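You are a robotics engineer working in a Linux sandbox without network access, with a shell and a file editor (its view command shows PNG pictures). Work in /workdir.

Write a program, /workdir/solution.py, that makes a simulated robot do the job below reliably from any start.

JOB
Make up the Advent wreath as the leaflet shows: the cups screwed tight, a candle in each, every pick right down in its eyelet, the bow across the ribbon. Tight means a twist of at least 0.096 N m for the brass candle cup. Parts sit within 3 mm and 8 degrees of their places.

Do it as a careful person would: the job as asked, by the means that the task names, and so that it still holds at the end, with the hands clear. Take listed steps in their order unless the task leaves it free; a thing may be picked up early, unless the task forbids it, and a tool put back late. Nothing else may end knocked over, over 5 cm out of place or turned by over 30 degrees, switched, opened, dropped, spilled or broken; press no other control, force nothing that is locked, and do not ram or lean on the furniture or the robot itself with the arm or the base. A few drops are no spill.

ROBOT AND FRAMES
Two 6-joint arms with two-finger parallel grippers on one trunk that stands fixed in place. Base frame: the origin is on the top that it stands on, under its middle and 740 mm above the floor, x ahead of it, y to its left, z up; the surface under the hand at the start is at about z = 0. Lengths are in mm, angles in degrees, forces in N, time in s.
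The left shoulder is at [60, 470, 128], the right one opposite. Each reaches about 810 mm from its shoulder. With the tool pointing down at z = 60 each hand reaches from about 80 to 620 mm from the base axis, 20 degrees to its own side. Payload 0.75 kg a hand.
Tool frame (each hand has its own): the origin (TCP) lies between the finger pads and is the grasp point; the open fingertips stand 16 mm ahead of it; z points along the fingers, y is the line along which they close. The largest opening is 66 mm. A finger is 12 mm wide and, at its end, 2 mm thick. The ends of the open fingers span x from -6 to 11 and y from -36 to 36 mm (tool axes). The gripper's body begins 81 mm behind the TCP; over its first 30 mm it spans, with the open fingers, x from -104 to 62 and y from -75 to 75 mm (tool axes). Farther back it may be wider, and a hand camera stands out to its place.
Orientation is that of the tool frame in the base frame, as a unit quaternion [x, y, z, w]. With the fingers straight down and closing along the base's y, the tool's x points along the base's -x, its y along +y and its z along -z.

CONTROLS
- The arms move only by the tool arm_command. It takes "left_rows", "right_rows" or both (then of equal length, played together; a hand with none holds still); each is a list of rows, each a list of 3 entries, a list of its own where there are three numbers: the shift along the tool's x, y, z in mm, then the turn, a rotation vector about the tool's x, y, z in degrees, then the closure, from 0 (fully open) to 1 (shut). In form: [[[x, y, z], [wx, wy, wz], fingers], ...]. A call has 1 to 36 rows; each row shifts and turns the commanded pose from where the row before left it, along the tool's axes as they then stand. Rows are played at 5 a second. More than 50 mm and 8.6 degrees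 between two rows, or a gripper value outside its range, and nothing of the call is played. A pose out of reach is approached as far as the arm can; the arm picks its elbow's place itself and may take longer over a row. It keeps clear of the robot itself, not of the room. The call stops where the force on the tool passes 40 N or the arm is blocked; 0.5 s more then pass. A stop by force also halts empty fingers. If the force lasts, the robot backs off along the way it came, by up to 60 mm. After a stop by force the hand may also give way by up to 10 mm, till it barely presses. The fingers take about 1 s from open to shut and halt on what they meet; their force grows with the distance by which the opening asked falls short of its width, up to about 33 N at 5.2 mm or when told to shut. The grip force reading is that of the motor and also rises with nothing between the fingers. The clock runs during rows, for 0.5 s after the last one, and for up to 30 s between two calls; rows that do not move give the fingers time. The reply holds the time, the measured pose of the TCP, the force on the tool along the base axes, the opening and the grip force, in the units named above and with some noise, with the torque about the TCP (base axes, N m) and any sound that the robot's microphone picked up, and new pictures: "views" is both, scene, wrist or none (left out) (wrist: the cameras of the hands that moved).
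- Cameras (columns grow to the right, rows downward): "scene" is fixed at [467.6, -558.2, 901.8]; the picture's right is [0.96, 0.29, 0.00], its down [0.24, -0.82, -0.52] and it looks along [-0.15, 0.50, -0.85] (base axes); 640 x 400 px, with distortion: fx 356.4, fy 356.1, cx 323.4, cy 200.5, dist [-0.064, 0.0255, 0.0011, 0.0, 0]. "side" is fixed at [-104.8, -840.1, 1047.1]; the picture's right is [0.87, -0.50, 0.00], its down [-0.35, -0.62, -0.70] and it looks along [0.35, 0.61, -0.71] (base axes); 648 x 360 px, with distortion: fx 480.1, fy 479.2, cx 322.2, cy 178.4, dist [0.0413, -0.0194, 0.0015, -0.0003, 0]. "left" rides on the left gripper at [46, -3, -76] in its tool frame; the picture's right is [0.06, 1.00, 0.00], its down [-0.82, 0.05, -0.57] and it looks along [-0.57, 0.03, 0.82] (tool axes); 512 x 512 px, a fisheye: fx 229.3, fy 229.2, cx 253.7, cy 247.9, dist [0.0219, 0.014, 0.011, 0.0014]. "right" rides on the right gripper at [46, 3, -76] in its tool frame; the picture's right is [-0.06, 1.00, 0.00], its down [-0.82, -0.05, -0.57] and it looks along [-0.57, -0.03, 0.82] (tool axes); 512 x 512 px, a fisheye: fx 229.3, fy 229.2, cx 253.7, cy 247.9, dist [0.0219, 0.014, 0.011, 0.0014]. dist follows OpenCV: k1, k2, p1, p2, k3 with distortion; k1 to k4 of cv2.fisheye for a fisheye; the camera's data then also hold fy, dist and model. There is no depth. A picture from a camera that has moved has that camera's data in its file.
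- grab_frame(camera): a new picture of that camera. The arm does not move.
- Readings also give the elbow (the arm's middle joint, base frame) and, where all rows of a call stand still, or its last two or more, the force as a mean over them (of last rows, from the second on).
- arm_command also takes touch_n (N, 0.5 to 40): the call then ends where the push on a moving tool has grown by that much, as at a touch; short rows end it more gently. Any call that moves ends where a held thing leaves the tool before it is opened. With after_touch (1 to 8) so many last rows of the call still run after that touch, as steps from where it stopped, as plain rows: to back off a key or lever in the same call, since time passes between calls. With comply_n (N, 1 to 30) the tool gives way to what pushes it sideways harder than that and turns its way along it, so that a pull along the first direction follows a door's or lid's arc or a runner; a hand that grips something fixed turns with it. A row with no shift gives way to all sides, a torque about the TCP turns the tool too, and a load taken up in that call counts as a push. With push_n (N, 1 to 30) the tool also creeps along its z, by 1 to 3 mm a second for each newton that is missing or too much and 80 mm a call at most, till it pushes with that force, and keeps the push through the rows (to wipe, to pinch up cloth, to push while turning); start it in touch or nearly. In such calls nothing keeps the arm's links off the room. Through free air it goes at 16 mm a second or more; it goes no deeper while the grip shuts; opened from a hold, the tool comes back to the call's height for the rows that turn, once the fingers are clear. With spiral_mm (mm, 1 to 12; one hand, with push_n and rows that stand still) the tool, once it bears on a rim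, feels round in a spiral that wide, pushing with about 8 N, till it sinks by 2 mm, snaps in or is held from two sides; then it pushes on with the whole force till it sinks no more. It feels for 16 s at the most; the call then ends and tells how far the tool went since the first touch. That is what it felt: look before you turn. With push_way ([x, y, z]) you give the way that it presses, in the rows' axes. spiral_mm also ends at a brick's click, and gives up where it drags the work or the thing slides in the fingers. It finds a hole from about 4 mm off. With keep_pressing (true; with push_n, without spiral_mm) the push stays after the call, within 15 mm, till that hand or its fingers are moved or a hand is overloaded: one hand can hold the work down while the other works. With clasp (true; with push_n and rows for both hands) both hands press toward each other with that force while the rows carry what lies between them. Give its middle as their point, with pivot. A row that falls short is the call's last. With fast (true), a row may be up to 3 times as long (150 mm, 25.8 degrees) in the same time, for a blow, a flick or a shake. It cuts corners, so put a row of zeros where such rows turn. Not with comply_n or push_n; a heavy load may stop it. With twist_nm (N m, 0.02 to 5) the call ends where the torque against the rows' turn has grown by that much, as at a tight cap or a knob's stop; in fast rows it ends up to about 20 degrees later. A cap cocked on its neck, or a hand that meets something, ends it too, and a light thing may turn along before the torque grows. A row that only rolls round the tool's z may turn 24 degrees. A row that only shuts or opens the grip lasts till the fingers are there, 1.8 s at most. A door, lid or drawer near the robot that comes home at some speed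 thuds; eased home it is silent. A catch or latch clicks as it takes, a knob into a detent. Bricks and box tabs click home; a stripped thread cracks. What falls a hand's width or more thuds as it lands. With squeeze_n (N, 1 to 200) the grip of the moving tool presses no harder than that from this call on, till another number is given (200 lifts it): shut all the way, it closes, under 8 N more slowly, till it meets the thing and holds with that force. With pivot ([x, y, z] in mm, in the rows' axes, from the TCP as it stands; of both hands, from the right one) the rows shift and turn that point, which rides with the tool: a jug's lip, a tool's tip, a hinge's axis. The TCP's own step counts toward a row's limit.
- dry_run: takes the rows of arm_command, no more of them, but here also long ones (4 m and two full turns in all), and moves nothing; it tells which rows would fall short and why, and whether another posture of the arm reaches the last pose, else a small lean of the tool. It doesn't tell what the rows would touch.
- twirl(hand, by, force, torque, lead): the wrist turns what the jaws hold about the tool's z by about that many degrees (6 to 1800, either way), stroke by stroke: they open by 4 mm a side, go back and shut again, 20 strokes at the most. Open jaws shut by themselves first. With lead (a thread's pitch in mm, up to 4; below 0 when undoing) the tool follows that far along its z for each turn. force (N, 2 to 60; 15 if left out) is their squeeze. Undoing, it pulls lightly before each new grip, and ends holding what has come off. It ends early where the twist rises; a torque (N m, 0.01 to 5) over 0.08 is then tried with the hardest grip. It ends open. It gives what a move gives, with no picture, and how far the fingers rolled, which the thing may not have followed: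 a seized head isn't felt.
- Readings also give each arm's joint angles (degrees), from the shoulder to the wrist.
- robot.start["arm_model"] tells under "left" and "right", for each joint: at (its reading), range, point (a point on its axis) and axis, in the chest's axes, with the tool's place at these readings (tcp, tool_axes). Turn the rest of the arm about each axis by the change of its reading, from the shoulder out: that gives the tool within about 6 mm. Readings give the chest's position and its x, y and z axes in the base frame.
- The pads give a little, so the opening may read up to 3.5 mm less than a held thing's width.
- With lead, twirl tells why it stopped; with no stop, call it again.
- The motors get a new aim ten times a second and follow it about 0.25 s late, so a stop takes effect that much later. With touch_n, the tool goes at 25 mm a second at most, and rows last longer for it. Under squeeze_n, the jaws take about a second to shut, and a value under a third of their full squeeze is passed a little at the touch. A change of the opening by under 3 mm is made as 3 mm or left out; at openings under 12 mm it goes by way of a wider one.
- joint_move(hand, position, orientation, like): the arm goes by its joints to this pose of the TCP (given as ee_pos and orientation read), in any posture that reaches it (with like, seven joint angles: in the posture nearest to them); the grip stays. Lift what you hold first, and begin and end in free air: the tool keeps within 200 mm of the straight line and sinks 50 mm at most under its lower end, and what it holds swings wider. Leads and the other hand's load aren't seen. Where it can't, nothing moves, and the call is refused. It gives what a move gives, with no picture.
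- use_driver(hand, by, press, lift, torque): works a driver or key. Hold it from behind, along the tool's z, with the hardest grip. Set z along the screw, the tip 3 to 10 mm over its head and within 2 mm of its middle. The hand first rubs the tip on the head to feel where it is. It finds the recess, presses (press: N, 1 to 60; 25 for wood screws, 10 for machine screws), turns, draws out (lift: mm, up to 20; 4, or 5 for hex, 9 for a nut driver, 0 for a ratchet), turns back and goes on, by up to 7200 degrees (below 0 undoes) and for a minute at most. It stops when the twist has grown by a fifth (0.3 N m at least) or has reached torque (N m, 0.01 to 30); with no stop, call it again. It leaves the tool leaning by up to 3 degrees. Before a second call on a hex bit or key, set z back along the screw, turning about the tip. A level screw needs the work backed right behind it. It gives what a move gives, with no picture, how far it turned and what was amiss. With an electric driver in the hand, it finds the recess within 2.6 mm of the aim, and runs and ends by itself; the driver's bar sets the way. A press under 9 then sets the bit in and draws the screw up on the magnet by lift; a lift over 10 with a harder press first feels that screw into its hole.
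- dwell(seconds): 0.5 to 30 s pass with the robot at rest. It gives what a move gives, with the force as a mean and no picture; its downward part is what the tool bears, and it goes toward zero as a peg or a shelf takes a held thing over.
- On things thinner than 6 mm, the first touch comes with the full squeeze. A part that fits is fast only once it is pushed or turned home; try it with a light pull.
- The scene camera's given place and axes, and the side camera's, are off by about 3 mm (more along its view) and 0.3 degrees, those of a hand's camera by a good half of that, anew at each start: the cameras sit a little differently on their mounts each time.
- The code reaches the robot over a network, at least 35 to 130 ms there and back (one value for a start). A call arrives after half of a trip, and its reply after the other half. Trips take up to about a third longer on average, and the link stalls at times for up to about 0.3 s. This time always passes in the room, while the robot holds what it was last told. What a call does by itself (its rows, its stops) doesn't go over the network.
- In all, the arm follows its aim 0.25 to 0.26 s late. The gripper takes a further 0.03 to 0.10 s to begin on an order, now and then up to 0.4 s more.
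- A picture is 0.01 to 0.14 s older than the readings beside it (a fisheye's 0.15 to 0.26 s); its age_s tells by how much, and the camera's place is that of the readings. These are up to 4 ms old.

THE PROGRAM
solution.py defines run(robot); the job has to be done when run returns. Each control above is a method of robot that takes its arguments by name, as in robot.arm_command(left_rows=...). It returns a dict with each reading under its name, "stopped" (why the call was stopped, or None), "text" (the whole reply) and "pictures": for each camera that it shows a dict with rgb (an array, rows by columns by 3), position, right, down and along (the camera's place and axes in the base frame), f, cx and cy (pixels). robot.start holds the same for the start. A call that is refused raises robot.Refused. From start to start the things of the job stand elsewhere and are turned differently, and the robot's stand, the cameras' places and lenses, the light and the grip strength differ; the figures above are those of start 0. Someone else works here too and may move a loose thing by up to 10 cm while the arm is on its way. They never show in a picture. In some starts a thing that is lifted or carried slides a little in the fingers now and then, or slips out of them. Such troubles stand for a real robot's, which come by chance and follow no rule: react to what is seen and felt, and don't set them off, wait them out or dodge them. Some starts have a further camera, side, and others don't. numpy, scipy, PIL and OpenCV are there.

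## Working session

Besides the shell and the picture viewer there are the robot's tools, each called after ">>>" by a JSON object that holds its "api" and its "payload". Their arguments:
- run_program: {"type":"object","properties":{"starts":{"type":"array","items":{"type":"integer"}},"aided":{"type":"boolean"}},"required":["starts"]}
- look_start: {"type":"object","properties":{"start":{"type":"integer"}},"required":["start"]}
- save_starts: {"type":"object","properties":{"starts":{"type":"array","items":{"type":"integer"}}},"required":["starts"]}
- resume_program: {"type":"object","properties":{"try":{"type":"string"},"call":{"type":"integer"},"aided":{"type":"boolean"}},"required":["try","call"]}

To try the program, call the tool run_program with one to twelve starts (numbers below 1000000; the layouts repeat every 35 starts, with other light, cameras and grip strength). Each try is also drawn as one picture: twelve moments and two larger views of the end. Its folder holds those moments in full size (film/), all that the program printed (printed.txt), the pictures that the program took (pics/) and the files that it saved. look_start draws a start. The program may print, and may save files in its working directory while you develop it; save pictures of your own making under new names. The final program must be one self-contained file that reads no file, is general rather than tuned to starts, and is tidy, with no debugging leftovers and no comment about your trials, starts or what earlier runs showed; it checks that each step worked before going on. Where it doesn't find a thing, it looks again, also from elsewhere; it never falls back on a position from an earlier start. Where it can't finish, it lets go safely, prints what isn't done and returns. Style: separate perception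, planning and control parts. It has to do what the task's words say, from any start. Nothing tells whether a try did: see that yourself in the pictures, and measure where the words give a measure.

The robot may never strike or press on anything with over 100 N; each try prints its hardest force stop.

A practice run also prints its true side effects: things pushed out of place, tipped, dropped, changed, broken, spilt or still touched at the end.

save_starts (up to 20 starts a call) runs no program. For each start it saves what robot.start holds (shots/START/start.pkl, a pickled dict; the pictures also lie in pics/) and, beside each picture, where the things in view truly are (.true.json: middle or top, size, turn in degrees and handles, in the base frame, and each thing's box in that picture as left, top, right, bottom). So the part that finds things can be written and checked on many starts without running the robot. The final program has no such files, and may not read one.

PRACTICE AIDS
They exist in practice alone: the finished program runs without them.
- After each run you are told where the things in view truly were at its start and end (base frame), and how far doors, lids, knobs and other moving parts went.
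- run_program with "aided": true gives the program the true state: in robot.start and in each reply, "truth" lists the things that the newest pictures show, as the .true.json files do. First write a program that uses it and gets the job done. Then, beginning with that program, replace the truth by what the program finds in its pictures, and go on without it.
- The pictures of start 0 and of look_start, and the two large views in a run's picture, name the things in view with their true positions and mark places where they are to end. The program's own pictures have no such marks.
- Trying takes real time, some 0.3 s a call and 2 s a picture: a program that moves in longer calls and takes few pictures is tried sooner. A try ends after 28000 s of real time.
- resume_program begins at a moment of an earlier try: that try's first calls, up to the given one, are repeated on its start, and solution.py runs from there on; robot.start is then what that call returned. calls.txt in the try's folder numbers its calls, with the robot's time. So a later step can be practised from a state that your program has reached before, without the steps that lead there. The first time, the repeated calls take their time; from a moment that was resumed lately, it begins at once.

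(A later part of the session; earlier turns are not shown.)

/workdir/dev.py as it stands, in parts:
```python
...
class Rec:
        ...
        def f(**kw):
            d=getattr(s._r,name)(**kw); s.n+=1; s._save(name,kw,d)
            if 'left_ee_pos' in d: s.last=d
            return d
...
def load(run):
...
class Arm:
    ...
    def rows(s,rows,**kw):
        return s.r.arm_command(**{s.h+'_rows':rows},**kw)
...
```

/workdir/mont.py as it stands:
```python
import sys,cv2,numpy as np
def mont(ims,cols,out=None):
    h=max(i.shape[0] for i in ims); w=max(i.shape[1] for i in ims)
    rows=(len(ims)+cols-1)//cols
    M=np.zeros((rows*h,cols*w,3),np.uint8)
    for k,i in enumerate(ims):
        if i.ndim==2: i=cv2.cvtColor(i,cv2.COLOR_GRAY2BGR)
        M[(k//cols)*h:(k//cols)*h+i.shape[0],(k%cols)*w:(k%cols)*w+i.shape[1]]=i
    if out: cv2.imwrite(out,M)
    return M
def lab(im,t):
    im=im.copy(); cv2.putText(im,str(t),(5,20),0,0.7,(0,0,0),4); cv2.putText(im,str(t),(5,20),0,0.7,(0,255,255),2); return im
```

```bash
cd /workdir; cat > kin.py <<'E'
from dev import *
IDX=[0,1,3,4,5,6]
def rotm(a,t):
    x,y,z=a; c,s=np.cos(t),np.sin(t); C=1-c
    return np.array([[c+x*x*C,x*y*C-z*s,x*z*C+y*s],[y*x*C+z*s,c+y*y*C,y*z*C-x*s],[z*x*C-y*s,z*y*C+x*s,c+z*z*C]])
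class Kin:
    def __init__(s,start,h):
        m=start['arm_model'][h]; c=np.array(start['chest position'],float)
        s.at=np.radians(np.array(m['at'])[IDX]); s.pt=np.array(m['point'])[IDX]+c
        a=np.array(m['axis'])[IDX]; s.ax=a/np.linalg.norm(a,axis=1,keepdims=True)
        s.p=np.array(m['tcp'])+c; s.R=Rot.from_matrix(np.array(m['tool_axes']).T).as_matrix()
    def fk(s,q,jac=False):
        R=np.eye(3); t=np.zeros(3); A=[];P=[]
        for a,p,d in zip(s.ax,s.pt,q-s.at):
            A.append(R@a); P.append(R@p+t)
            M=rotm(a,d); t=t+R@(p-M@p); R=R@M
        p=R@s.p+t; Rt=R@s.R
        if jac:
            A=np.array(A);P=np.array(P)
            return p,Rt,np.vstack([np.cross(A,p-P).T,A.T]),A,P
        return p,Rt
    def ik(s,p,R,q):
        q=q.copy()
        for i in range(30):
            p1,R1,J,_,_=s.fk(q,True)
            e=np.r_[p-p1,200*Rot.from_matrix(R@R1.T).as_rotvec()]
            if np.linalg.norm(e)<0.01: break
            J[3:]*=200
            d=np.linalg.solve(J.T@J+1*np.eye(6),J.T@e); q+=d*min(1,0.3/np.abs(d).max())
        return q
def pose(d,h): return np.array(d[h+'_ee_pos'],float),Rot.from_quat(d[h+'_orientation']).as_matrix()
def joints(d,h): return np.radians(np.array(d[h+'_joint angles'])[IDX])
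E
cat > a1.py <<'E'
from kin import *
import sys
import matplotlib
E
cat > a1.py <<'E'
from kin import *
import sys
for run in ['005_start0','005_start12','005_start5']:
  L=load(run); st=L[0][3]
  for h in ['right','left']:
    K=Kin(st,h); pc,Rc=pose(st,h); qc=joints(st,h); qprev=qc.copy(); D=[];E=[]
    for n,name,kw,d in L[1:]:
        if h+'_rows' not in kw: continue
        path=[]
        for t,w,g in kw[h+'_rows']:
            pc=pc+Rc@np.array(t); Rc=Rc@Rot.from_rotvec(w,degrees=True).as_matrix(); qc=K.ik(pc,Rc,qc); path.append(qc)
        q=joints(d,h); p,R=pose(d,h); p1,R1=K.fk(q)
        E.append(np.r_[p1-p,Rot.from_matrix(R1@R.T).as_rotvec(degrees=True)])
        if n>=56:
            path=np.array([qprev]+path[:-3]); v=path[-1]-path[-2]
            D.append(np.r_[np.degrees(qc-q),np.degrees(v)])
            if run=='005_start0' and h=='right': print(n,np.degrees(qc-q),np.degrees(v).round(0))
        qprev=qc
    D=np.array(D);E=np.array(E)
    print(run,h,'fk err',E.mean(0),E.std(0))
    for sg in (1,-1):
        print('   ',sg,' '.join('%5.2f(%4.2f)'%(D[D[:,6+j]*sg>0.5,j].mean(),D[D[:,6+j]*sg>0.5,j].std()) for j in range(6)))
E
python3 a1.py 2>&1 | grep -v -i warn
```

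```text
56 [ 0.19 -0.84  0.34  0.27 -0.07 -0.36] [ 1. -3.  2. -0. -4. -0.]
57 [-0.22  0.5  -0.59  0.08 -0.07 -0.07] [-1.  3. -2.  1.  3.  5.]
58 [-0.36 -0.67  0.33  0.24  0.14 -0.4 ] [-1. -2.  3.  3. -2. -9.]
59 [ 0.45  0.22  0.05 -0.08 -0.25  0.15] [  1.   6. -11.  -0.   9.   6.]
60 [-0.48 -0.24 -0.13  0.66  0.27 -1.08] [-1. -5.  8.  3. -9. -5.]
61 [ 0.27 -0.13  0.42 -0.13 -0.63 -0.46] [  0.   8. -12.  -1.  10.  -3.]
62 [ 0.42 -0.47  0.31 -0.42 -0.12  0.56] [ 2. -4.  6. -3. -5.  9.]
63 [-0.38  0.45  0.51  0.35 -0.41 -0.78] [-1.  1.  1.  1. -7. -4.]
64 [-0.38  0.3  -0.19  0.27 -0.01  0.1 ] [-1.  2. -3.  2.  5.  3.]
65 [-0.28  0.67 -0.73 -0.01  0.24 -0.4 ] [-0.  0. -1.  0.  0. -7.]
66 [ 0.34 -0.56  0.02 -0.27  0.19  0.27] [ 1. -2.  3. -7. -4. 12.]
67 [-0.25  0.48 -0.68  0.04  0.11  0.32] [-1.  1. -3.  2.  3.  5.]
68 [-0.22  0.6  -0.82 -0.15  0.29 -0.29] [-0.  0. -1. -0.  0. -7.]
69 [ 0.47 -0.59  0.41 -0.16 -0.19  0.31] [ 1. -4.  8. -6. -8.  5.]
70 [-0.37  0.77 -0.76  0.34  0.17  0.02] [-1.  3. -5.  3.  6.  3.]
71 [-0.17  0.42 -0.67  0.25 -0.02 -0.48] [-1.  1. -2.  2. -0. -9.]
72 [ 0.34 -0.8   0.57  0.02 -0.16  0.32] [ 2. -0.  2. -3.  1. 10.]
73 [-0.33 -0.35  0.02 -0.24  0.33 -0.25] [ -4.  -1.   2.  11.   1. -19.]
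74 [-0.08  0.41 -0.33 -0.26 -0.17 -0.08] [-1.  4. -8. -3.  9. -0.]
75 [ 0.19  0.29 -0.39 -0.02  0.16 -0.07] [ 0.  2. -3.  1.  3.  7.]
76 [ 0.18 -1.04  0.49 -0.03 -0.36 -0.72] [ 1. -1.  3. -2. -4. -3.]
77 [-0.1   0.53 -0.56  0.03  0.05  0.1 ] [-1.  1. -2.  2.  3.  4.]
78 [-0.22  0.21  0.   -0.53  0.26 -0.36] [-2. -4.  2. -0.  1. -5.]
005_start0 right fk err [ 0.18  0.   -0.09  0.   -0.04  0.  ] [0.3  0.28 0.25 0.06 0.05 0.06]
    1  0.34(0.11)  0.39(0.21)  0.26(0.23)  0.18(0.23) -0.02(0.25)  0.18(0.19)
    -1 -0.28(0.12) -0.50(0.34) -0.44(0.36) -0.18(0.14) -0.07(0.23) -0.52(0.25)
005_start0 left fk err [ 0.12  0.14 -0.2  -0.   -0.02  0.01] [0.22 0.25 0.36 0.06 0.05 0.07]
    1  0.28(0.19) 13.34(22.92) -1.74(0.69)  0.48(1.93) 14.12(24.45) -3.26(5.60)
    -1  0.27(0.28) 11.59(30.38) -23.24(44.14) -15.91(51.23) 14.44(26.21) -14.68(45.27)
005_start12 right fk err [ 0.07 -0.12 -0.14 -0.01 -0.01 -0.02] [0.19 0.23 0.29 0.06 0.05 0.07]
    1  0.34(0.07)  0.26(0.15)  0.19(0.28)  0.41(0.34)  0.00(0.23)  0.30(0.19)
    -1 -0.23(0.14) -0.60(0.29) -0.20(0.27)  0.02(0.16) -0.02(0.20) -0.32(0.36)
005_start12 left fk err [ 0.04  0.05 -0.03 -0.   -0.01 -0.01] [0.27 0.18 0.31 0.07 0.05 0.05]
    1  0.26(0.20) 46.65(41.03) -65.66(54.75)  0.10(1.27) 29.85(33.79) -17.37(18.31)
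    -1 -0.01(0.34) 26.07(25.44) -120.24(78.08)  2.13(2.41) 46.19(36.70)  0.39(6.28)
005_start5 right fk err [-0.04 -0.12 -0.13  0.   -0.01 -0.01] [0.21 0.22 0.34 0.07 0.05 0.05]
    1  0.36(0.12)  0.68(0.08)  0.07(0.16) -0.36(0.48)  0.23(0.18)  0.65(0.24)
    -1 -0.10(0.29) -0.33(0.26) -0.94(0.22) -0.63(0.40)  0.07(0.19)  0.10(0.63)
005_start5 left fk err [-0.03 -0.05 -0.01 -0.03 -0.03 -0.  ] [0.25 0.15 0.32 0.06 0.06 0.07]
    1  0.40(0.23) 46.43(40.60) -65.47(54.54) -0.05(1.40) 30.23(33.28) -17.45(18.38)
    -1  0.11(0.42) 25.67(25.18) -120.18(77.41)  2.07(2.53) 46.34(36.63)  0.20(6.24)
```

```bash
cd /workdir; cat >> kin.py <<'E'
class Cam:
    def __init__(s,pic,p=None,R=None):
        s.pic=pic; s.rgb=pic['rgb']; s.p=np.array(pic['position'],float) if p is None else p
        s.R=Rot.from_matrix(np.array([pic['right'],pic['down'],pic['along']]).T).as_matrix() if R is None else R
        s.f=np.array([pic['f'],pic['fy']]); s.c=np.array([pic['cx'],pic['cy']]); s.k=np.array(pic['dist']); s.fish=pic['model']=='fisheye'
    def proj(s,X):
        Y=(np.asarray(X,float)-s.p)@s.R; k=s.k
        if s.fish:
            r=np.hypot(Y[...,0],Y[...,1])+1e-9; t=np.arctan2(r,Y[...,2]); t2=t*t
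            d=t*(1+t2*(k[0]+t2*(k[1]+t2*(k[2]+t2*k[3]))))
            return Y[...,:2]*(d/r)[...,None]*s.f+s.c
        x,y=Y[...,0]/Y[...,2],Y[...,1]/Y[...,2]; r2=x*x+y*y; g=1+r2*(k[0]+r2*(k[1]+r2*k[4]))
        return np.stack([x*g+2*k[2]*x*y+k[3]*(r2+2*x*x),y*g+k[2]*(r2+2*y*y)+2*k[3]*x*y],-1)*s.f+s.c
    def ray(s,uv):
        m=(np.asarray(uv,float)-s.c)/s.f; k=s.k
        d=np.linalg.norm(m,axis=-1)+1e-9; t=d.copy()
        for i in range(12):
            t2=t*t; t=d/(1+t2*(k[0]+t2*(k[1]+t2*(k[2]+t2*k[3]))))
        v=np.concatenate([m*(np.sin(t)/d)[...,None],np.cos(t)[...,None]],-1)
        return v@s.R.T
    def onz(s,uv,z):
        v=s.ray(uv); return s.p+v*((z-s.p[2])/v[...,2])[...,None]
    def top(s,c,half,res,z,img=None):
        a=np.arange(-half,half+1e-6,res); X,Y=np.meshgrid(a,-a)
        uv=s.proj(np.stack([X+c[0],Y+c[1],0*X+z],-1)).astype(np.float32)
        return cv2.remap(s.rgb if img is None else img,uv[...,0],uv[...,1],cv2.INTER_CUBIC)
E
cat > a2.py <<'E'
from kin import *
from mont import *
ims=[]
for run,c in [('005_start0',(376,-64)),('005_start12',(390,-69)),('005_start5',(382,22))]:
  L=load(run)
  for n in (58,62,66,84,90):
    d=L[n][3]; pic=list(d['pictures'].values())[0]; C=Cam(pic)
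    im=C.top(c,140,0.7,52)[...,::-1].copy(); cv2.circle(im,(200,200),int(95/.7),(255,255,255),1); ims.append(lab(im,n))
mont(ims,5,'v/a.png')
E
python3 a2.py
```

```text
(no output)
```

View /workdir/v/a.png

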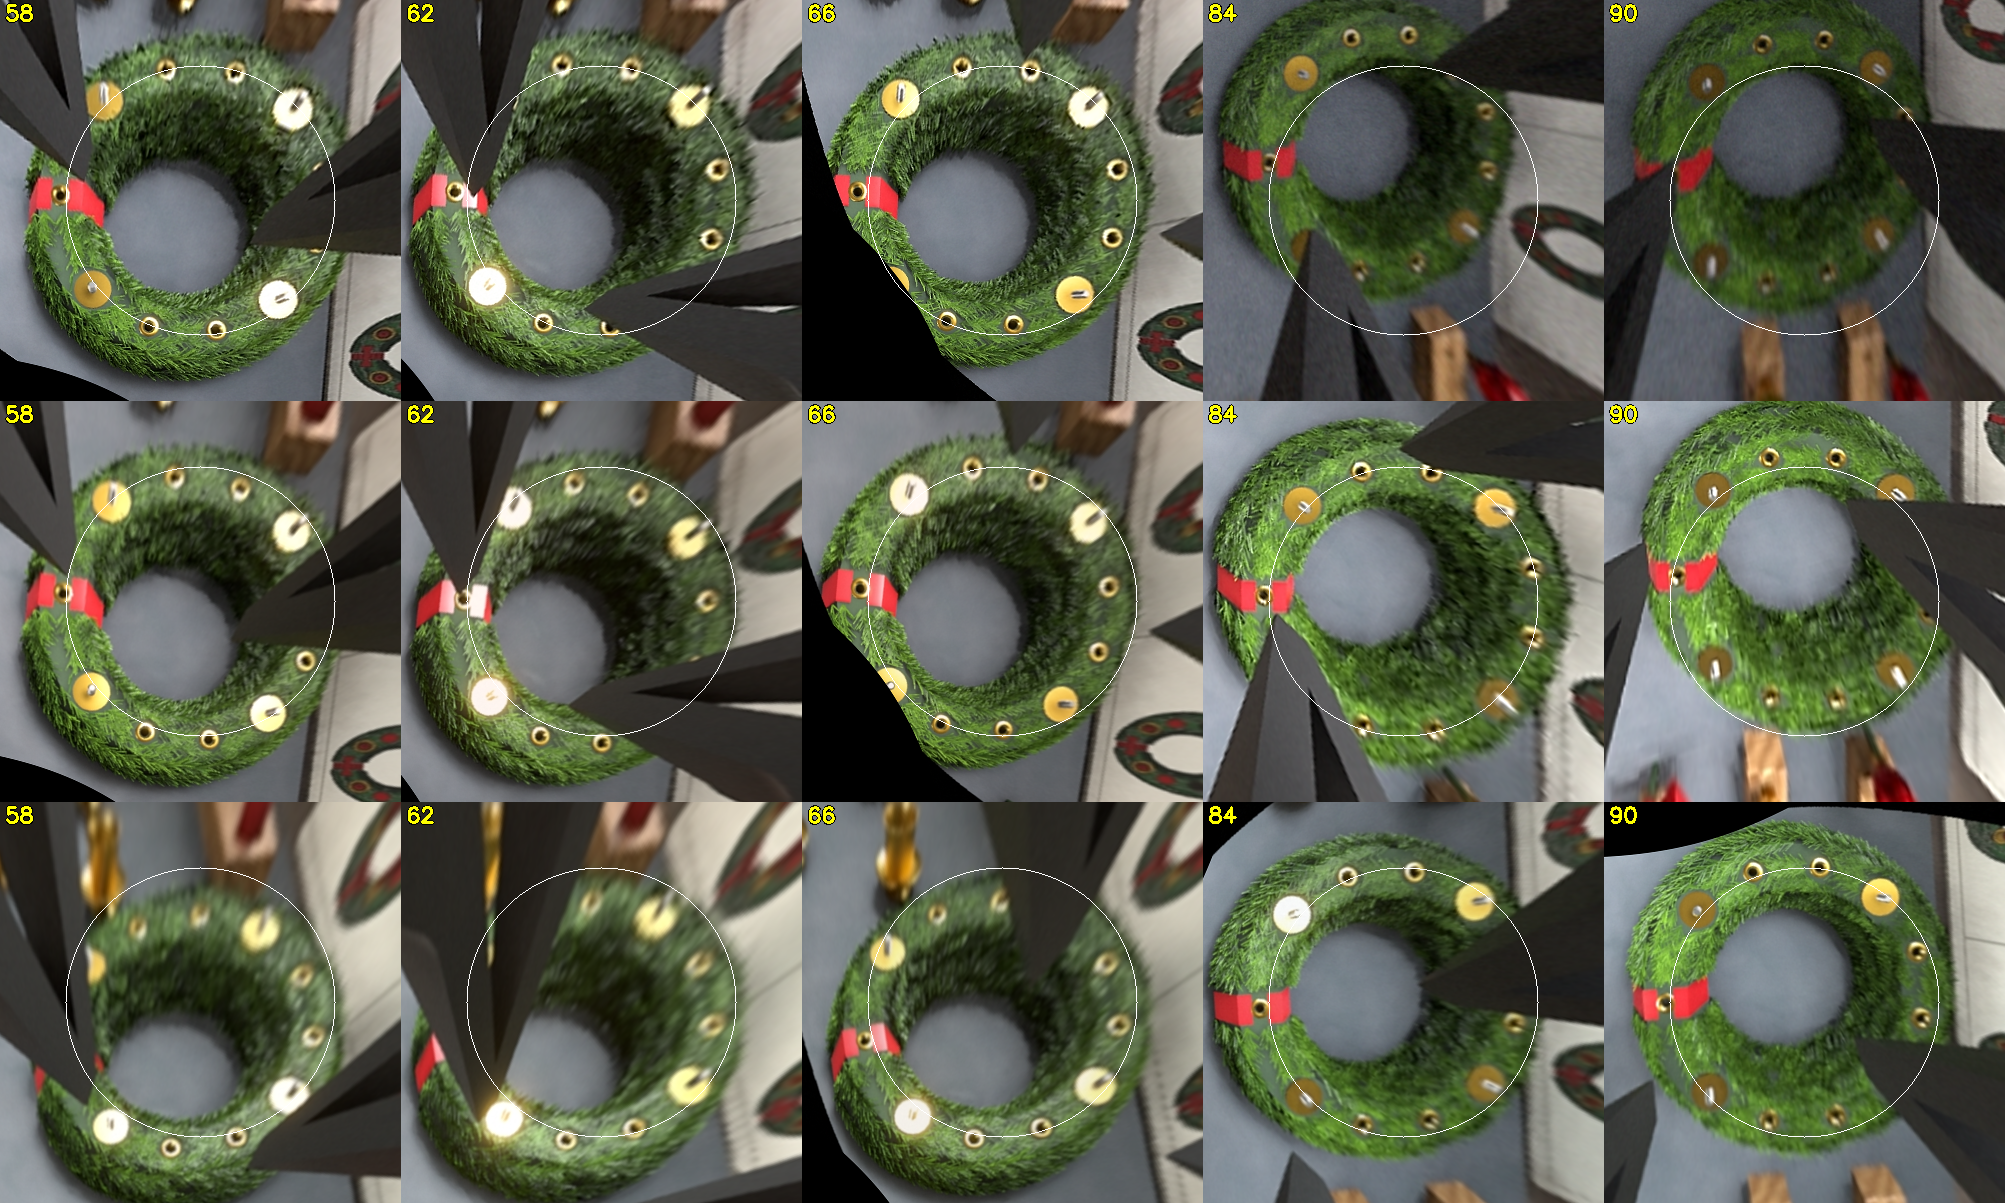

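```bash
cd /workdir; cat > a3.py <<'E'
from kin import *
from mont import *
import pickle
# colour statistics of mat, leaflet, finger over starts/cameras
for s in range(0,35,2):
    d=pickle.load(open(f'shots/{s}/start.pkl','rb')); out=[]
    for h in ('left','right'):
        im=d['pictures'][h]['rgb'].astype(float); sm=cv2.GaussianBlur(im,(0,0),2)
        reg=sm[260:430,100:410].reshape(-1,3); v=reg.sum(1); w=reg[v>np.percentile(v,88)]; w=np.median(w,0)
        C=Cam(d['pictures'][h]); import json
        ring=[t for t in json.load(open(f'shots/{s}/pics/000_{h}.true.json'))['things'] if t['name']=='fir ring'][0]['centre']
        f=np.median(sm[470:490,200:320].reshape(-1,3),0)
        reg=sm[90:200,60:450].reshape(-1,3); m=reg[(reg[:,2]>reg[:,0]*0.98)&(reg[:,2]>reg[:,1]*0.95)&(reg.sum(1)>120)]; m=np.median(m,0)
        noise=np.std((im-sm)[470:490,200:320])
        out.append('W%4.0f %.2f %.2f M%4.0f %.2f %.2f F%3.0f %.2f %.2f n%.1f'%(w[1],w[0]/w[1],w[2]/w[1],m[1],m[0]/m[1],m[2]/m[1],f[1],f[0]/f[1],f[2]/f[1],noise))
    print(s,' | '.join(out))
L=load('005_start12')
for n in range(56,78,3):
    im=L[n][3]['pictures']['right']['rgb'].astype(float); sm=cv2.GaussianBlur(im,(0,0),2)
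    reg=sm.reshape(-1,3); m=reg[(reg[:,2]>reg[:,0]*1.02)&(reg[:,2]>reg[:,1]*1.0)&(reg.sum(1)>200)]; m=np.median(m,0); f=np.median(sm[470:490,200:320].reshape(-1,3),0); print(n,m[1],m/m[1],f)
E
python3 a3.py
```

```text
0 W 155 1.03 0.97 M  91 0.96 1.09 F 22 1.10 0.91 n2.4 | W 224 1.03 0.96 M 123 0.96 1.08 F 39 1.08 0.95 n18.2
2 W 216 1.01 0.96 M 143 0.93 1.08 F 29 1.05 0.91 n5.4 | W 230 0.99 0.96 M 126 0.92 1.07 F 32 1.06 0.91 n6.3
4 W 194 0.98 0.97 M 123 0.91 1.10 F 30 1.04 0.93 n6.0 | W 230 0.98 0.99 M 123 0.91 1.11 F 43 1.03 0.94 n2.0
6 W 182 1.00 0.92 M 128 0.92 1.05 F 35 1.03 0.89 n15.9 | W 212 1.01 0.95 M 126 0.93 1.08 F 28 1.08 0.89 n5.5
8 W 209 1.00 0.96 M 118 0.92 1.10 F 34 1.04 0.92 n4.9 | W 254 1.00 0.98 M 134 0.94 1.08 F 36 1.09 0.91 n6.9
10 W 208 1.02 0.94 M 127 0.94 1.07 F 36 1.06 0.90 n0.9 | W 213 1.03 0.94 M 117 0.95 1.07 F 49 1.04 0.88 n11.0
12 W 227 1.02 0.95 M 147 0.95 1.07 F 34 1.11 0.90 n4.8 | W 231 1.04 0.93 M 122 0.98 1.04 F 34 1.13 0.88 n2.7
14 W 201 0.99 0.96 M 130 0.92 1.07 F 30 1.06 0.90 n5.7 | W 241 1.00 0.96 M 132 0.94 1.06 F 45 1.05 0.95 n2.4
16 W 184 1.00 0.96 M 112 0.92 1.10 F 28 1.03 0.91 n5.5 | W 222 1.05 0.94 M 124 0.97 1.06 F 29 1.14 0.86 n4.8
18 W 186 0.96 0.98 M 126 0.88 1.11 F 24 0.98 0.96 n1.8 | W 200 1.02 1.00 M 117 0.95 1.13 F 26 1.07 0.97 n2.7
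20 W 185 1.06 0.93 M 122 0.99 1.04 F 30 1.14 0.88 n2.4 | W 208 1.02 0.95 M 128 0.94 1.05 F 33 1.08 0.90 n2.9
22 W 197 1.05 0.94 M 127 0.97 1.06 F 31 1.10 0.88 n6.8 | W 228 1.01 0.95 M 137 0.94 1.07 F 27 1.08 0.90 n5.5
24 W 193 1.00 0.96 M 113 0.92 1.10 F 27 1.05 0.92 n6.3 | W 231 1.03 0.94 M 116 0.95 1.07 F 43 1.08 0.90 n1.4
26 W 212 1.02 0.95 M 138 0.94 1.07 F 28 1.08 0.89 n5.4 | W 184 0.99 0.97 M 109 0.92 1.10 F 22 1.04 0.93 n5.3
28 W 202 1.04 0.92 M 121 0.97 1.04 F 32 1.12 0.87 n6.9 | W 193 1.00 0.95 M 105 0.93 1.07 F 25 1.04 0.91 n8.3
30 W 191 0.99 0.97 M 119 0.91 1.11 F 28 1.01 0.95 n11.6 | W 227 1.05 0.94 M 127 0.97 1.06 F 30 1.13 0.87 n5.2
32 W 202 1.12 0.90 M 126 1.02 1.01 F 29 1.22 0.84 n5.6 | W 201 0.98 0.98 M 109 0.91 1.11 F 30 1.02 0.97 n0.8
34 W 178 1.03 0.92 M 119 0.95 1.06 F 33 1.09 0.87 n0.9 | W 238 1.01 0.94 M 131 0.93 1.07 F 32 1.09 0.87 n2.5
56 126.73105699880684 [0.97 1.   1.05] [27.31 22.74 18.4 ]
59 116.21464412359074 [0.97 1.   1.04] [30.26 26.9  23.45]
62 133.30172415915465 [0.98 1.   1.04] [26.16 20.09 16.55]
65 110.81759483189606 [0.98 1.   1.04] [23.45 20.8  16.93]
68 121.70615889119746 [0.98 1.   1.05] [33.88 29.97 26.15]
71 126.54947480065897 [0.97 1.   1.04] [24.05 20.8  16.33]
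74 125.07717802222274 [0.97 1.   1.04] [24.08 19.43 15.99]
77 132.39661201049972 [0.98 1.   1.05] [34.19 30.08 25.82]
```

```bash
cd /workdir; cat > a4.py <<'E'
from kin import *
from mont import *
ims=[]
P='runs/004_start0/pics/'
for f in ['012_right','019_right','024_right','026_left']:
    im=cv2.imread(P+f+'.png')[::-1,::-1][130:].copy(); x=cv2.GaussianBlur(im[...,::-1].astype(np.float32),(0,0),0.7)+8
    a=np.log(x[...,0]/x[...,1]); b=np.log(x[...,1]/x[...,2])
    ims+=[im,cv2.applyColorMap(np.clip(128+a*255,0,255).astype(np.uint8),cv2.COLORMAP_TURBO),cv2.applyColorMap(np.clip(64+b*160,0,255).astype(np.uint8),cv2.COLORMAP_TURBO)]
mont(ims,3,'v/a.png')
E
python3 a4.py
```

```text
(no output)
```

View /workdir/v/a.png

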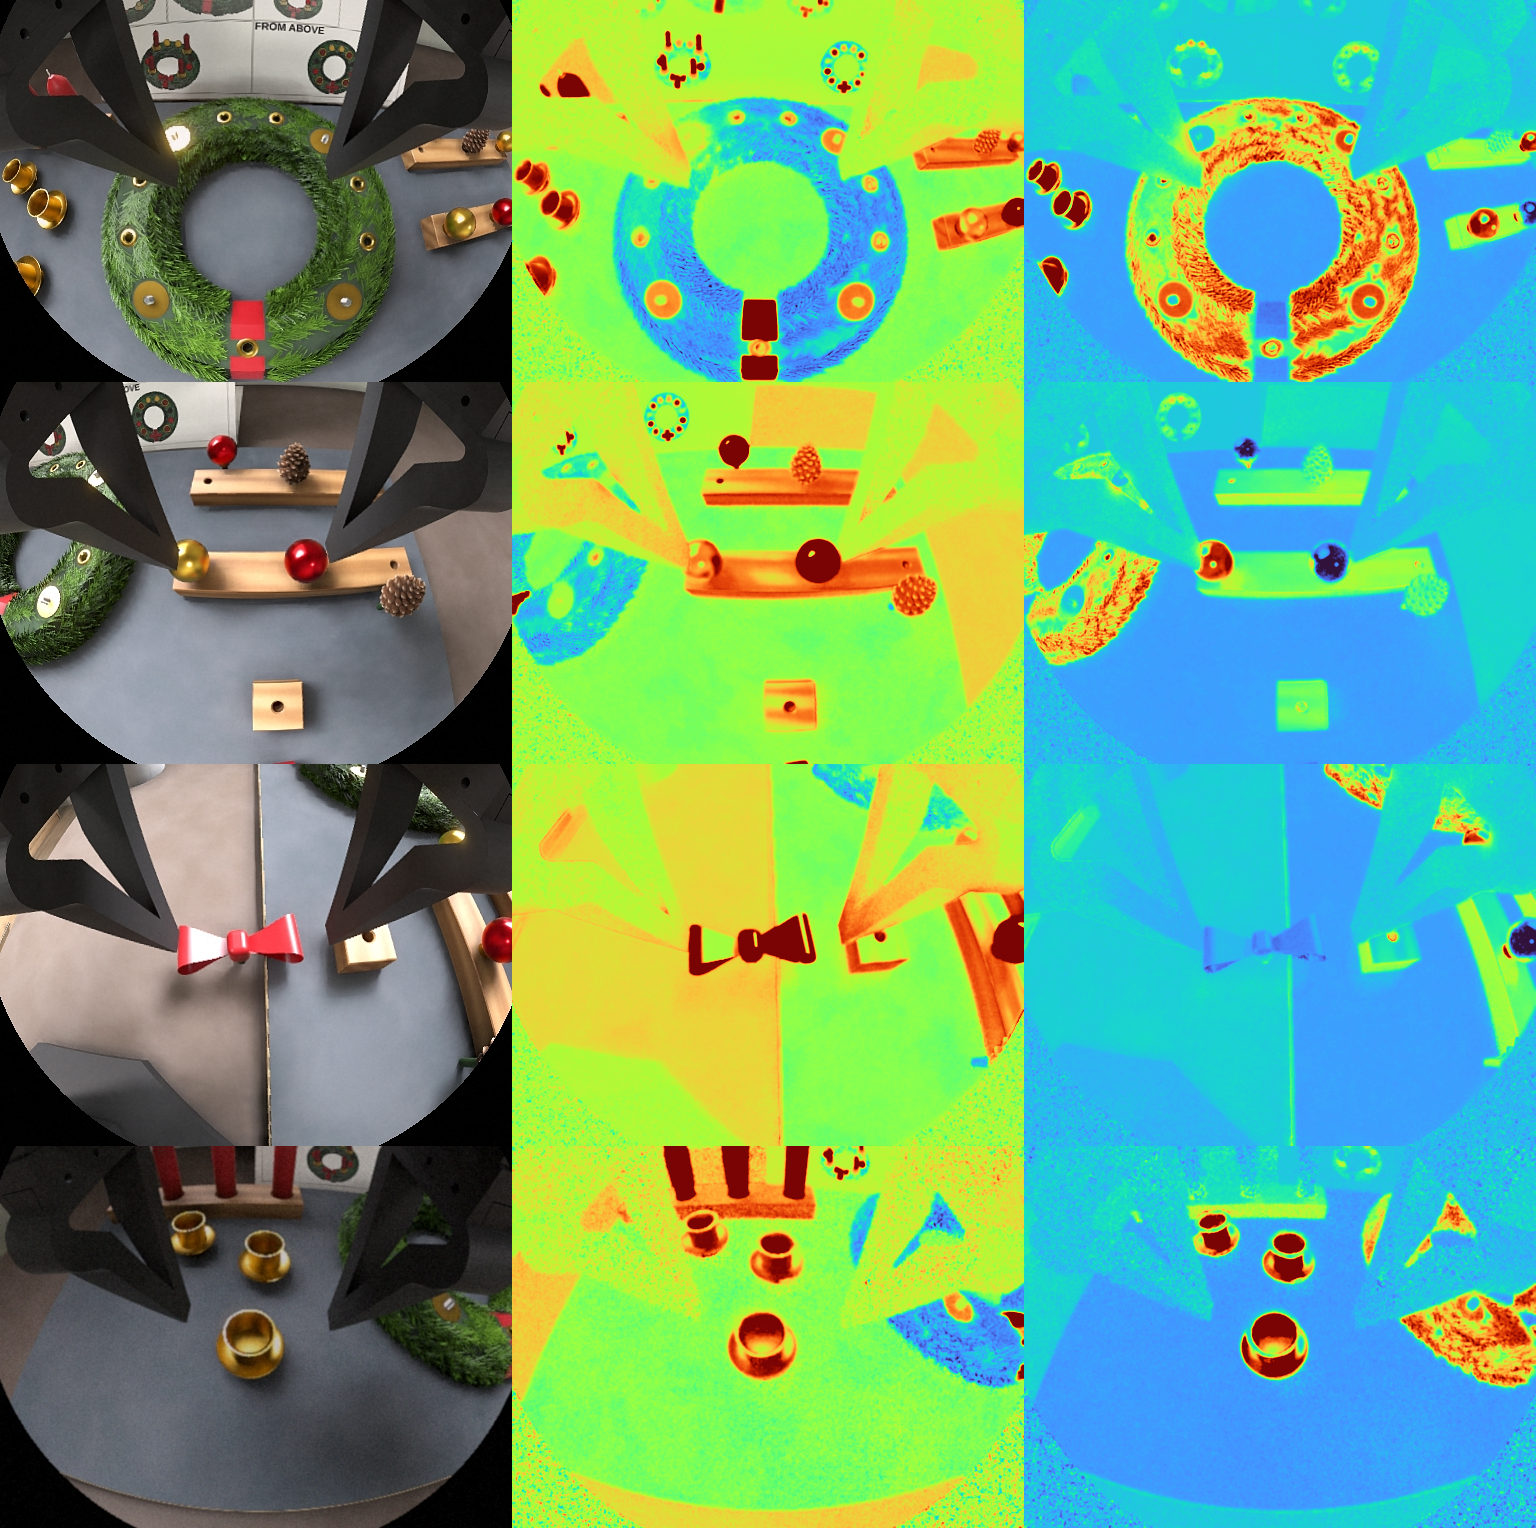

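```bash
cd /workdir; cat > ringfit.py <<'E'
from kin import *
from scipy.optimize import least_squares
from scipy import ndimage as ndi
ANG=np.array([45,135,225,315,0,75,105,165,195,255,285.]); RAD=np.array([13.]*4+[7.]*7); RR=95.
def feats(ring,RR=RR,z=52):
    a=np.radians(ANG+ring[2]); return np.stack([ring[0]+RR*np.cos(a),ring[1]+RR*np.sin(a),0*a+z],1)
def amap(rgb):
    x=cv2.GaussianBlur(rgb.astype(np.float32),(0,0),0.7)+8
    a=np.log(x[...,0]/x[...,1]); s=np.clip((a+0.08)/0.14,-1,1)
    dark=(cv2.GaussianBlur(x.max(2),(0,0),2)<75)&(cv2.GaussianBlur(s,(0,0),2)>0)
    dark=cv2.morphologyEx(dark.astype(np.uint8),cv2.MORPH_OPEN,np.ones((13,13)))
    dark=cv2.dilate(dark,np.ones((5,5)))
    s[dark>0]=0
    return s,dark
def kern(r,res):
    n=int((r+6)/res)+1; X,Y=np.mgrid[-n:n+1,-n:n+1]*res; d=np.hypot(X,Y)
    i=(d<r).astype(np.float32); o=((d>r+1)&(d<r+5)).astype(np.float32); return i/i.sum()*.5-o/o.sum()*.5
def coarse(C,s,ring,span=36):
    res=1.5; half=156; T=C.top(ring,half,res,52,s)
    F=[np.maximum(cv2.filter2D(T,-1,kern(r,res)),0)**2 for r in (13,7)]
    G=[cv2.GaussianBlur(cv2.dilate(f,np.ones((5,5))),(0,0),1) for f in F]
    best=(-1,); n=int(span/res); m=T.shape[0]//2
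    for yaw in np.arange(-9,9.1,1.5):
      for sc in np.arange(0.82,1.19,0.03):
        a=np.radians(ANG+ring[2]+yaw); u=np.round(m+sc*RR*np.cos(a)/res).astype(int); v=np.round(m-sc*RR*np.sin(a)/res).astype(int)
        S=sum(G[int(k>=4)][v[k]-n:v[k]+n+1,u[k]-n:u[k]+n+1] for k in range(11))
        i,j=np.unravel_index(S.argmax(),S.shape)
        if S[i,j]>best[0]: best=(S[i,j],u+j-n,v+i-n)
    out=[]
    for k in range(11):
        u,v=best[1][k],best[2][k]; W=F[int(k>=4)][v-4:v+5,u-4:u+5]; i,j=np.unravel_index(W.argmax(),W.shape)
        if W[i,j]>0.2: out.append((k,C.proj([ring[0]+(u+j-4-m)*res,ring[1]-(v+i-4-m)*res,52])))
    return out
def pnp(C,X,uv,sp=30,sr=0.1):
    def cam(x): return Cam(C.pic,C.p+x[:3],Rot.from_rotvec(x[3:]).as_matrix()@C.R)
    def f(x): return np.r_[(cam(x).proj(X)-uv).ravel(),x[:3]/sp,x[3:]/sr]
    r=least_squares(f,np.zeros(6),loss='soft_l1',x_scale=[1,1,1,.01,.01,.01]); return cam(r.x),r.fun[:-6].reshape(-1,2)
def circles(C,s,dark,X):
    out=[]; th=np.arange(32)*np.pi/16; D=np.stack([np.cos(th),np.sin(th),0*th],1)
    for k in range(11):
        r=RAD[k]+np.arange(-3.5,3.51,0.25); uv=C.proj(X[k]+D[:,None]*r[None,:,None]).astype(np.float32)
        P=cv2.remap(s,uv[...,0],uv[...,1],cv2.INTER_LINEAR); bad=cv2.remap(dark,uv[...,0],uv[...,1],cv2.INTER_NEAREST,borderValue=1).max(1)>0
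        bad|=(np.linalg.norm(uv-C.c,axis=-1)>250).any(1)
        c=np.cumsum(P,1); i=c.argmax(1); q=2*c.max(1)-c[:,-1]; ok=(q>8)&(i>2)&(i<len(r)-4)&~bad
        if ok.sum()<16: continue
        ii=np.clip(i,0,len(r)-2); p0=P[np.arange(32),ii]; p1=P[np.arange(32),ii+1]; e=r[ii]+0.25*p0/np.maximum(p0-p1,1e-3)
        A=np.c_[D[:,:2],np.ones(32)][ok]; w=np.ones(ok.sum())
        for it in range(6):
            x=np.linalg.lstsq(A*w[:,None],e[ok]*w,rcond=None)[0]; res=e[ok]-A@x; w=1/np.sqrt(1+(res/0.4)**2)
        out.append((k,C.proj(X[k]+[x[0],x[1],0]),x[2],np.median(np.abs(res)),ok.sum()))
    return out
def fit(C,ring):
    s,dark=amap(C.rgb); X=feats(ring); m=coarse(C,s,ring)
    if len(m)<4: return None
    C2,res=pnp(C,X[[k for k,_ in m]],np.array([u for _,u in m]))
    for it in range(2):
        m=circles(C2,s,dark,X)
        if len(m)<4: return None
        C2,res=pnp(C2,X[[a[0] for a in m]],np.array([a[1] for a in m]))
    return C2,m,res
if __name__=='__main__':
    import pickle
    OUT={}
    for run,ring in [('005_start0',(376,-64,-94-90)),('005_start12',(390,-69,-91-90)),('005_start5',(382,22,-85-90))]:
        L=load(run); rows=[]
        for n,name,kw,d in L:
            for h,pic in (d.get('pictures') or {}).items():
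                if h not in('left','right'): continue
                C=Cam(pic); r=fit(C,ring)
                if r is None: print(run,n,h,'fail'); continue
                C2,m,res=r; rows.append((n,h,{k:v for k,v in d.items() if k not in('pictures','text')},{k:v for k,v in pic.items() if k!='rgb'},m,np.sqrt((res**2).mean())))
                if run=='005_start12' and n%2==0: print(n,h,len(m),'%.2f'%np.sqrt((res**2).mean()),C2.p-C.p,Rot.from_matrix(C2.R@C.R.T).as_rotvec(degrees=True),np.mean([a[2] for a in m if a[0]<4]).round(1),np.mean([a[2] for a in m if a[0]>=4]).round(1))
        OUT[run]=(ring,rows,{k:v for k,v in L[0][3].items() if k!='pictures'})
    pickle.dump(OUT,open('cal.pkl','wb'))
E
time python3 ringfit.py
```

```text
005_start0 83 left fail
005_start0 96 left fail
0 right 4 0.04 [-3.76 -3.86  4.78] [-1.2  -2.02  4.68] 15.3 9.0
0 left 7 0.08 [10.12  8.93 14.1 ] [-0.9   3.13 -2.94] 14.8 8.2
56 right 7 0.15 [ 6.38 -2.35  6.69] [-1.81 -2.12  4.82] 15.2 8.9
58 right 5 0.22 [ 6.43 -1.86  7.04] [-1.64 -2.3   4.97] 15.0 9.0
005_start12 60 right fail
005_start12 62 right fail
005_start12 63 right fail
64 right 4 0.10 [ 0.5  -3.59 -0.68] [-2.01 -2.51  5.6 ] 14.8 9.1
66 right 6 0.19 [ 6.01 -4.67  7.92] [-2.16 -2.11  4.67] 15.1 8.8
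68 right 7 0.17 [ 6.09 -1.13  6.81] [-1.41 -0.61  4.81] 15.1 8.9
005_start12 69 right fail
70 right 4 0.03 [ 1.69 -3.89  4.41] [-1.23 -1.35  5.17] 15.3 9.0
005_start12 72 right fail
005_start12 73 right fail
74 right 5 0.19 [ 4.94 -1.94  6.12] [-1.22 -2.7   4.89] 15.1 8.9
76 right 4 0.04 [ 4.21 -3.67  8.27] [-1.97 -0.89  4.61] 14.6 8.6
80 left 8 0.18 [ 8.22  3.36 10.21] [ 0.55  1.07 -0.34] 14.5 7.9
82 left 8 0.18 [ 7.76  4.92 10.76] [-0.76  2.5  -2.87] 14.6 8.4
84 left 8 0.14 [7.59 4.87 9.61] [ 0.29  1.7  -1.22] 14.6 8.4
86 left 9 0.21 [ 8.09  5.   11.43] [-0.96  2.66 -2.32] 14.7 8.4
88 left 9 0.06 [ 7.49  3.93 11.46] [ 0.45  1.33 -0.62] 14.7 8.2
90 left 8 0.09 [ 6.78  2.97 11.35] [-0.97  1.89 -1.76] 14.6 8.0
92 left 8 0.15 [5.99 3.01 9.73] [-0.86  2.96 -2.05] 14.5 8.3
94 left 7 0.19 [ 6.72  2.6  10.39] [-0.65  2.88 -1.99] 14.5 8.3
96 left 6 0.30 [ 7.63  2.69 11.7 ] [ 0.54  0.97 -0.57] 14.1 7.1
98 left 8 0.09 [ 8.36  3.95 11.39] [-0.89  2.9  -2.19] 14.5 8.3
100 left 10 0.35 [ 9.02  4.71 10.89] [ 0.8   1.38 -0.27] 14.6 8.5
005_start5 58 right fail
005_start5 60 right fail
005_start5 62 right fail
005_start5 63 right fail
005_start5 66 right fail
005_start5 69 right fail
005_start5 70 right fail
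005_start5 72 right fail
005_start5 73 right fail
005_start5 75 right fail
real	0m7.716s
user	0m7.586s
sys	0m0.245s
```

```bash
cd /workdir; sed -i 's/RAD=np.array(\[13.\]\*4+\[7.\]\*7)/RAD=np.array([14.5]*4+[8.3]*7)/; s/for r in (13,7)\]/for r in (14,8)]/; s/np.arange(-3.5,3.51,0.25)/np.arange(-4,4.01,0.25)/' ringfit.py; python3 ringfit.py | grep fail; cat > a5.py <<'E'
from ringfit import *
import pickle
D=pickle.load(open('cal.pkl','rb'))
def grav(K,q):
    p,R,J,A,P=K.fk(q,True)
    com=[(P[1]+P[2])/2,(P[2]+P[4])/2,P[4]+(p-P[4])*0.45+R[:,0]*-15]; m=[0.8,0.7,0.75]; first=[1,3,5]
    t=np.zeros(6)
    for c,mm,f in zip(com,m,first):
        for j in range(f+1): t[j]+=np.cross(A[j],c-P[j])[2]*-9.81*mm/1000
    return t
for run,(ring,rows,st) in D.items():
  for h in ('right','left'):
    K=Kin(st,h); obs=[]
    for n,hh,d,pic,m,rms in rows:
        if hh!=h or len(m)<5 or rms>0.5: continue
        pic=dict(pic,rgb=None); C=Cam(pic); p,R=pose(d,h); q=K.ik(p,R,joints(d,h))
        obs.append((n,q,C,R.T@(C.p-p),R.T@C.R,np.array([a[0] for a in m]),np.array([a[1] for a in m]),grav(K,q)))
    mp=np.mean([o[3] for o in obs],0); mR=Rot.from_matrix([o[4] for o in obs]).mean().as_matrix()
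    def cam(x,o):
        q=o[1]+np.radians(x[:6]+x[6:12]*o[7]); p,R=K.fk(q)
        return Cam(o[2].pic,p+R@(mp+x[12:15])+x[18:21],R@Rot.from_rotvec(x[15:18],degrees=True).as_matrix()@mR)
    sig=np.r_[[3]*6,[1]*6,[1.5]*3,[.2]*3,[.5]*3,0.3,3,1]
    def f(x):
        X=feats((ring[0],ring[1],ring[2]+x[21]),RR+x[22]); X[4:,2]+=x[23]
        return np.r_[np.concatenate([(cam(x,o).proj(X[o[5]])-o[6]).ravel() for o in obs])/.5,x/sig]
    r=least_squares(f,np.zeros(24),loss='soft_l1'); x=r.x
    print(run,h,len(obs),'rms',(r.fun[:-24].std()*.5).round(2),'\n off',x[:6],'comp',x[6:12],'mount',x[12:18],'base',x[18:21],x[21:])
    X=feats((ring[0],ring[1],ring[2]+x[21]),RR+x[22]); X[4:,2]+=x[23]; E=[]
    for o in obs:
        C=cam(x,o); C2,res=pnp(C,X[o[5]],o[6],3,0.02); c=X[o[5]].mean(0)
        E.append(np.r_[C2.p-C.p,Rot.from_matrix(C2.R@C.R.T).as_rotvec(degrees=True)])
    print(' resid',np.std(E,0))
print(np.array([o[7] for o in obs])[:6])
E
python3 a5.py
```

```text
005_start0 83 left fail
005_start0 96 left fail
005_start5 60 right fail
005_start5 73 right fail
005_start0 right 20 rms 0.4 
 off [-0.43 -0.09 -0.03 -0.58  1.61  0.46] comp [-0.    0.   -0.13 -0.86 -0.34  0.03] mount [-0.91 -2.42 -0.69  0.04  0.1   0.02] base [0.73 3.34 2.66] [-0.06 -0.02 -0.1 ]
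 resid [0.37 0.41 0.33 0.09 0.1  0.11]
005_start0 left 21 rms 1.57 
 off [ 1.54 -0.97 -0.58 -2.37 -3.15 -4.62] comp [-0.    0.05  0.41  0.2  -1.2   0.02] mount [ 1.15 -0.14 -4.53 -0.21 -0.    0.01] base [-0.09  0.05  2.89] [-0.29 -0.27 -0.44]
 resid [0.76 0.82 0.57 0.49 0.19 0.14]
005_start12 right 23 rms 0.45 
 off [ 0.2  -0.38  0.35 -1.32  0.09 -4.46] comp [ 0.    0.01 -0.11 -0.52 -0.19  0.01] mount [-0.17 -0.48 -0.89  0.1   0.19 -0.  ] base [0.85 0.76 2.56] [-0.33  0.08 -0.23]
 resid [0.33 0.53 0.32 0.1  0.14 0.13]
005_start12 left 23 rms 0.34 
 off [-1.26 -0.33 -0.9   2.49  1.8  -2.76] comp [ 0.   -0.01  0.09 -0.12 -0.18  0.02] mount [-3.06 -0.1  -0.19  0.09  0.03  0.01] base [ 0.52 -1.19  3.41] [ 0.46 -0.25 -0.08]
 resid [0.28 0.35 0.3  0.09 0.1  0.05]
005_start5 right 21 rms 0.4 
 off [-1.12 -0.71 -0.84  2.61  0.73  0.98] comp [ 0.    0.04  0.19 -0.38 -0.45  0.03] mount [ 1.84 -0.9  -3.41 -0.24  0.    0.02] base [0.22 0.3  2.73] [-0.1  -0.06  0.06]
 resid [0.48 0.43 0.39 0.12 0.12 0.1 ]
005_start5 left 22 rms 0.51 
 off [-0.07 -0.03 -0.23 -0.21 -0.26  1.07] comp [-0.   -0.01  0.03  0.03 -0.07 -0.01] mount [-0.79  0.66  0.26 -0.    0.02 -0.01] base [ 0.18 -0.21  5.26] [ 0.09  0.05 -0.47]
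 resid [0.53 0.45 0.41 0.15 0.14 0.14]
[[ 0.    4.52  3.26  0.08  0.06 -0.  ]
 [ 0.    5.32  3.5   0.15  0.41 -0.  ]
 [ 0.    5.11  3.43  0.08  0.44 -0.  ]
 [ 0.    5.87  3.56 -0.14  0.42  0.  ]
 [ 0.    8.25  3.21 -0.04  0.12 -0.  ]
 [ 0.    6.14  3.47  0.16  0.27  0.  ]]
numpy/_core/fromnumeric.py:3860: RuntimeWarning: Mean of empty slice.
  return _methods._mean(a, axis=axis, dtype=dtype,
numpy/_core/_methods.py:144: RuntimeWarning: invalid value encountered in scalar divide
  ret = ret.dtype.type(ret / rcount)
```

```bash
cd /workdir
cat > a6.py <<'E'
from kin import *
for run in ['005_start0','005_start12','005_start5']:
  L=load(run); st=L[0][3]
  for h in ['right']:
    K=Kin(st,h); pc,Rc=pose(st,h); qc=joints(st,h); D=[];T=[]
    for n,name,kw,d in L[1:]:
        for t,w,g in kw.get(h+'_rows',[]):
            pc=pc+Rc@np.array(t); Rc=Rc@Rot.from_rotvec(w,degrees=True).as_matrix(); qc=K.ik(pc,Rc,qc)
        if n>78 or n<2: continue
        p,R=pose(d,h); q=K.ik(p,R,joints(d,h)); J=K.fk(q,True)[2]; J[:3]/=1000
        F=np.r_[d.get(h+'_mean force',d[h+'_force']),d[h+'_ft_torque']]
        D.append(np.degrees(qc-q)); T.append(-J.T@F)
    D=np.array(D);T=np.array(T)
    print(run,' '.join('%.2f(r%.2f)'%(np.polyfit(D[:,j],T[:,j],1)[0],np.corrcoef(D[:,j],T[:,j])[0,1]) for j in range(6)),'Tstd',T.std(0),'Tmean',T.mean(0))
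    print('  first',' '.join('%.2f(r%.2f)'%(np.polyfit(D[:54,j],T[:54,j],1)[0],np.corrcoef(D[:54,j],T[:54,j])[0,1]) for j in range(6)))
E
python3 a6.py
```

```text
005_start0 0.25(r0.36) 0.26(r0.35) 1.36(r0.75) -0.05(r-0.12) -0.27(r-0.14) 0.06(r0.60) Tstd [0.17 0.4  0.78 0.07 0.5  0.03] Tmean [ 0.02  0.02 -0.    0.01 -0.04 -0.01]
  first 0.26(r0.27) 0.43(r0.53) 1.27(r0.79) -0.10(r-0.07) -0.56(r-0.29) 0.07(r0.62)
005_start12 0.26(r0.30) -0.01(r-0.02) 1.12(r0.59) -0.02(r-0.05) 0.40(r0.18) 0.07(r0.62) Tstd [0.19 0.32 0.77 0.09 0.51 0.03] Tmean [-0.02 -0.13 -0.25 -0.01 -0.16 -0.01]
  first 0.35(r0.29) 0.01(r0.02) 1.05(r0.63) -0.16(r-0.06) 0.22(r0.10) 0.10(r0.71)
005_start5 0.26(r0.35) 0.07(r0.10) 1.66(r0.83) 0.02(r0.08) -1.09(r-0.37) 0.03(r0.43) Tstd [0.17 0.38 0.87 0.08 0.53 0.03] Tmean [-0.07 -0.06 -0.1  -0.02 -0.09 -0.  ]
  first 0.38(r0.38) 0.22(r0.27) 1.61(r0.78) -0.37(r-0.23) -1.06(r-0.35) 0.11(r0.77)
```

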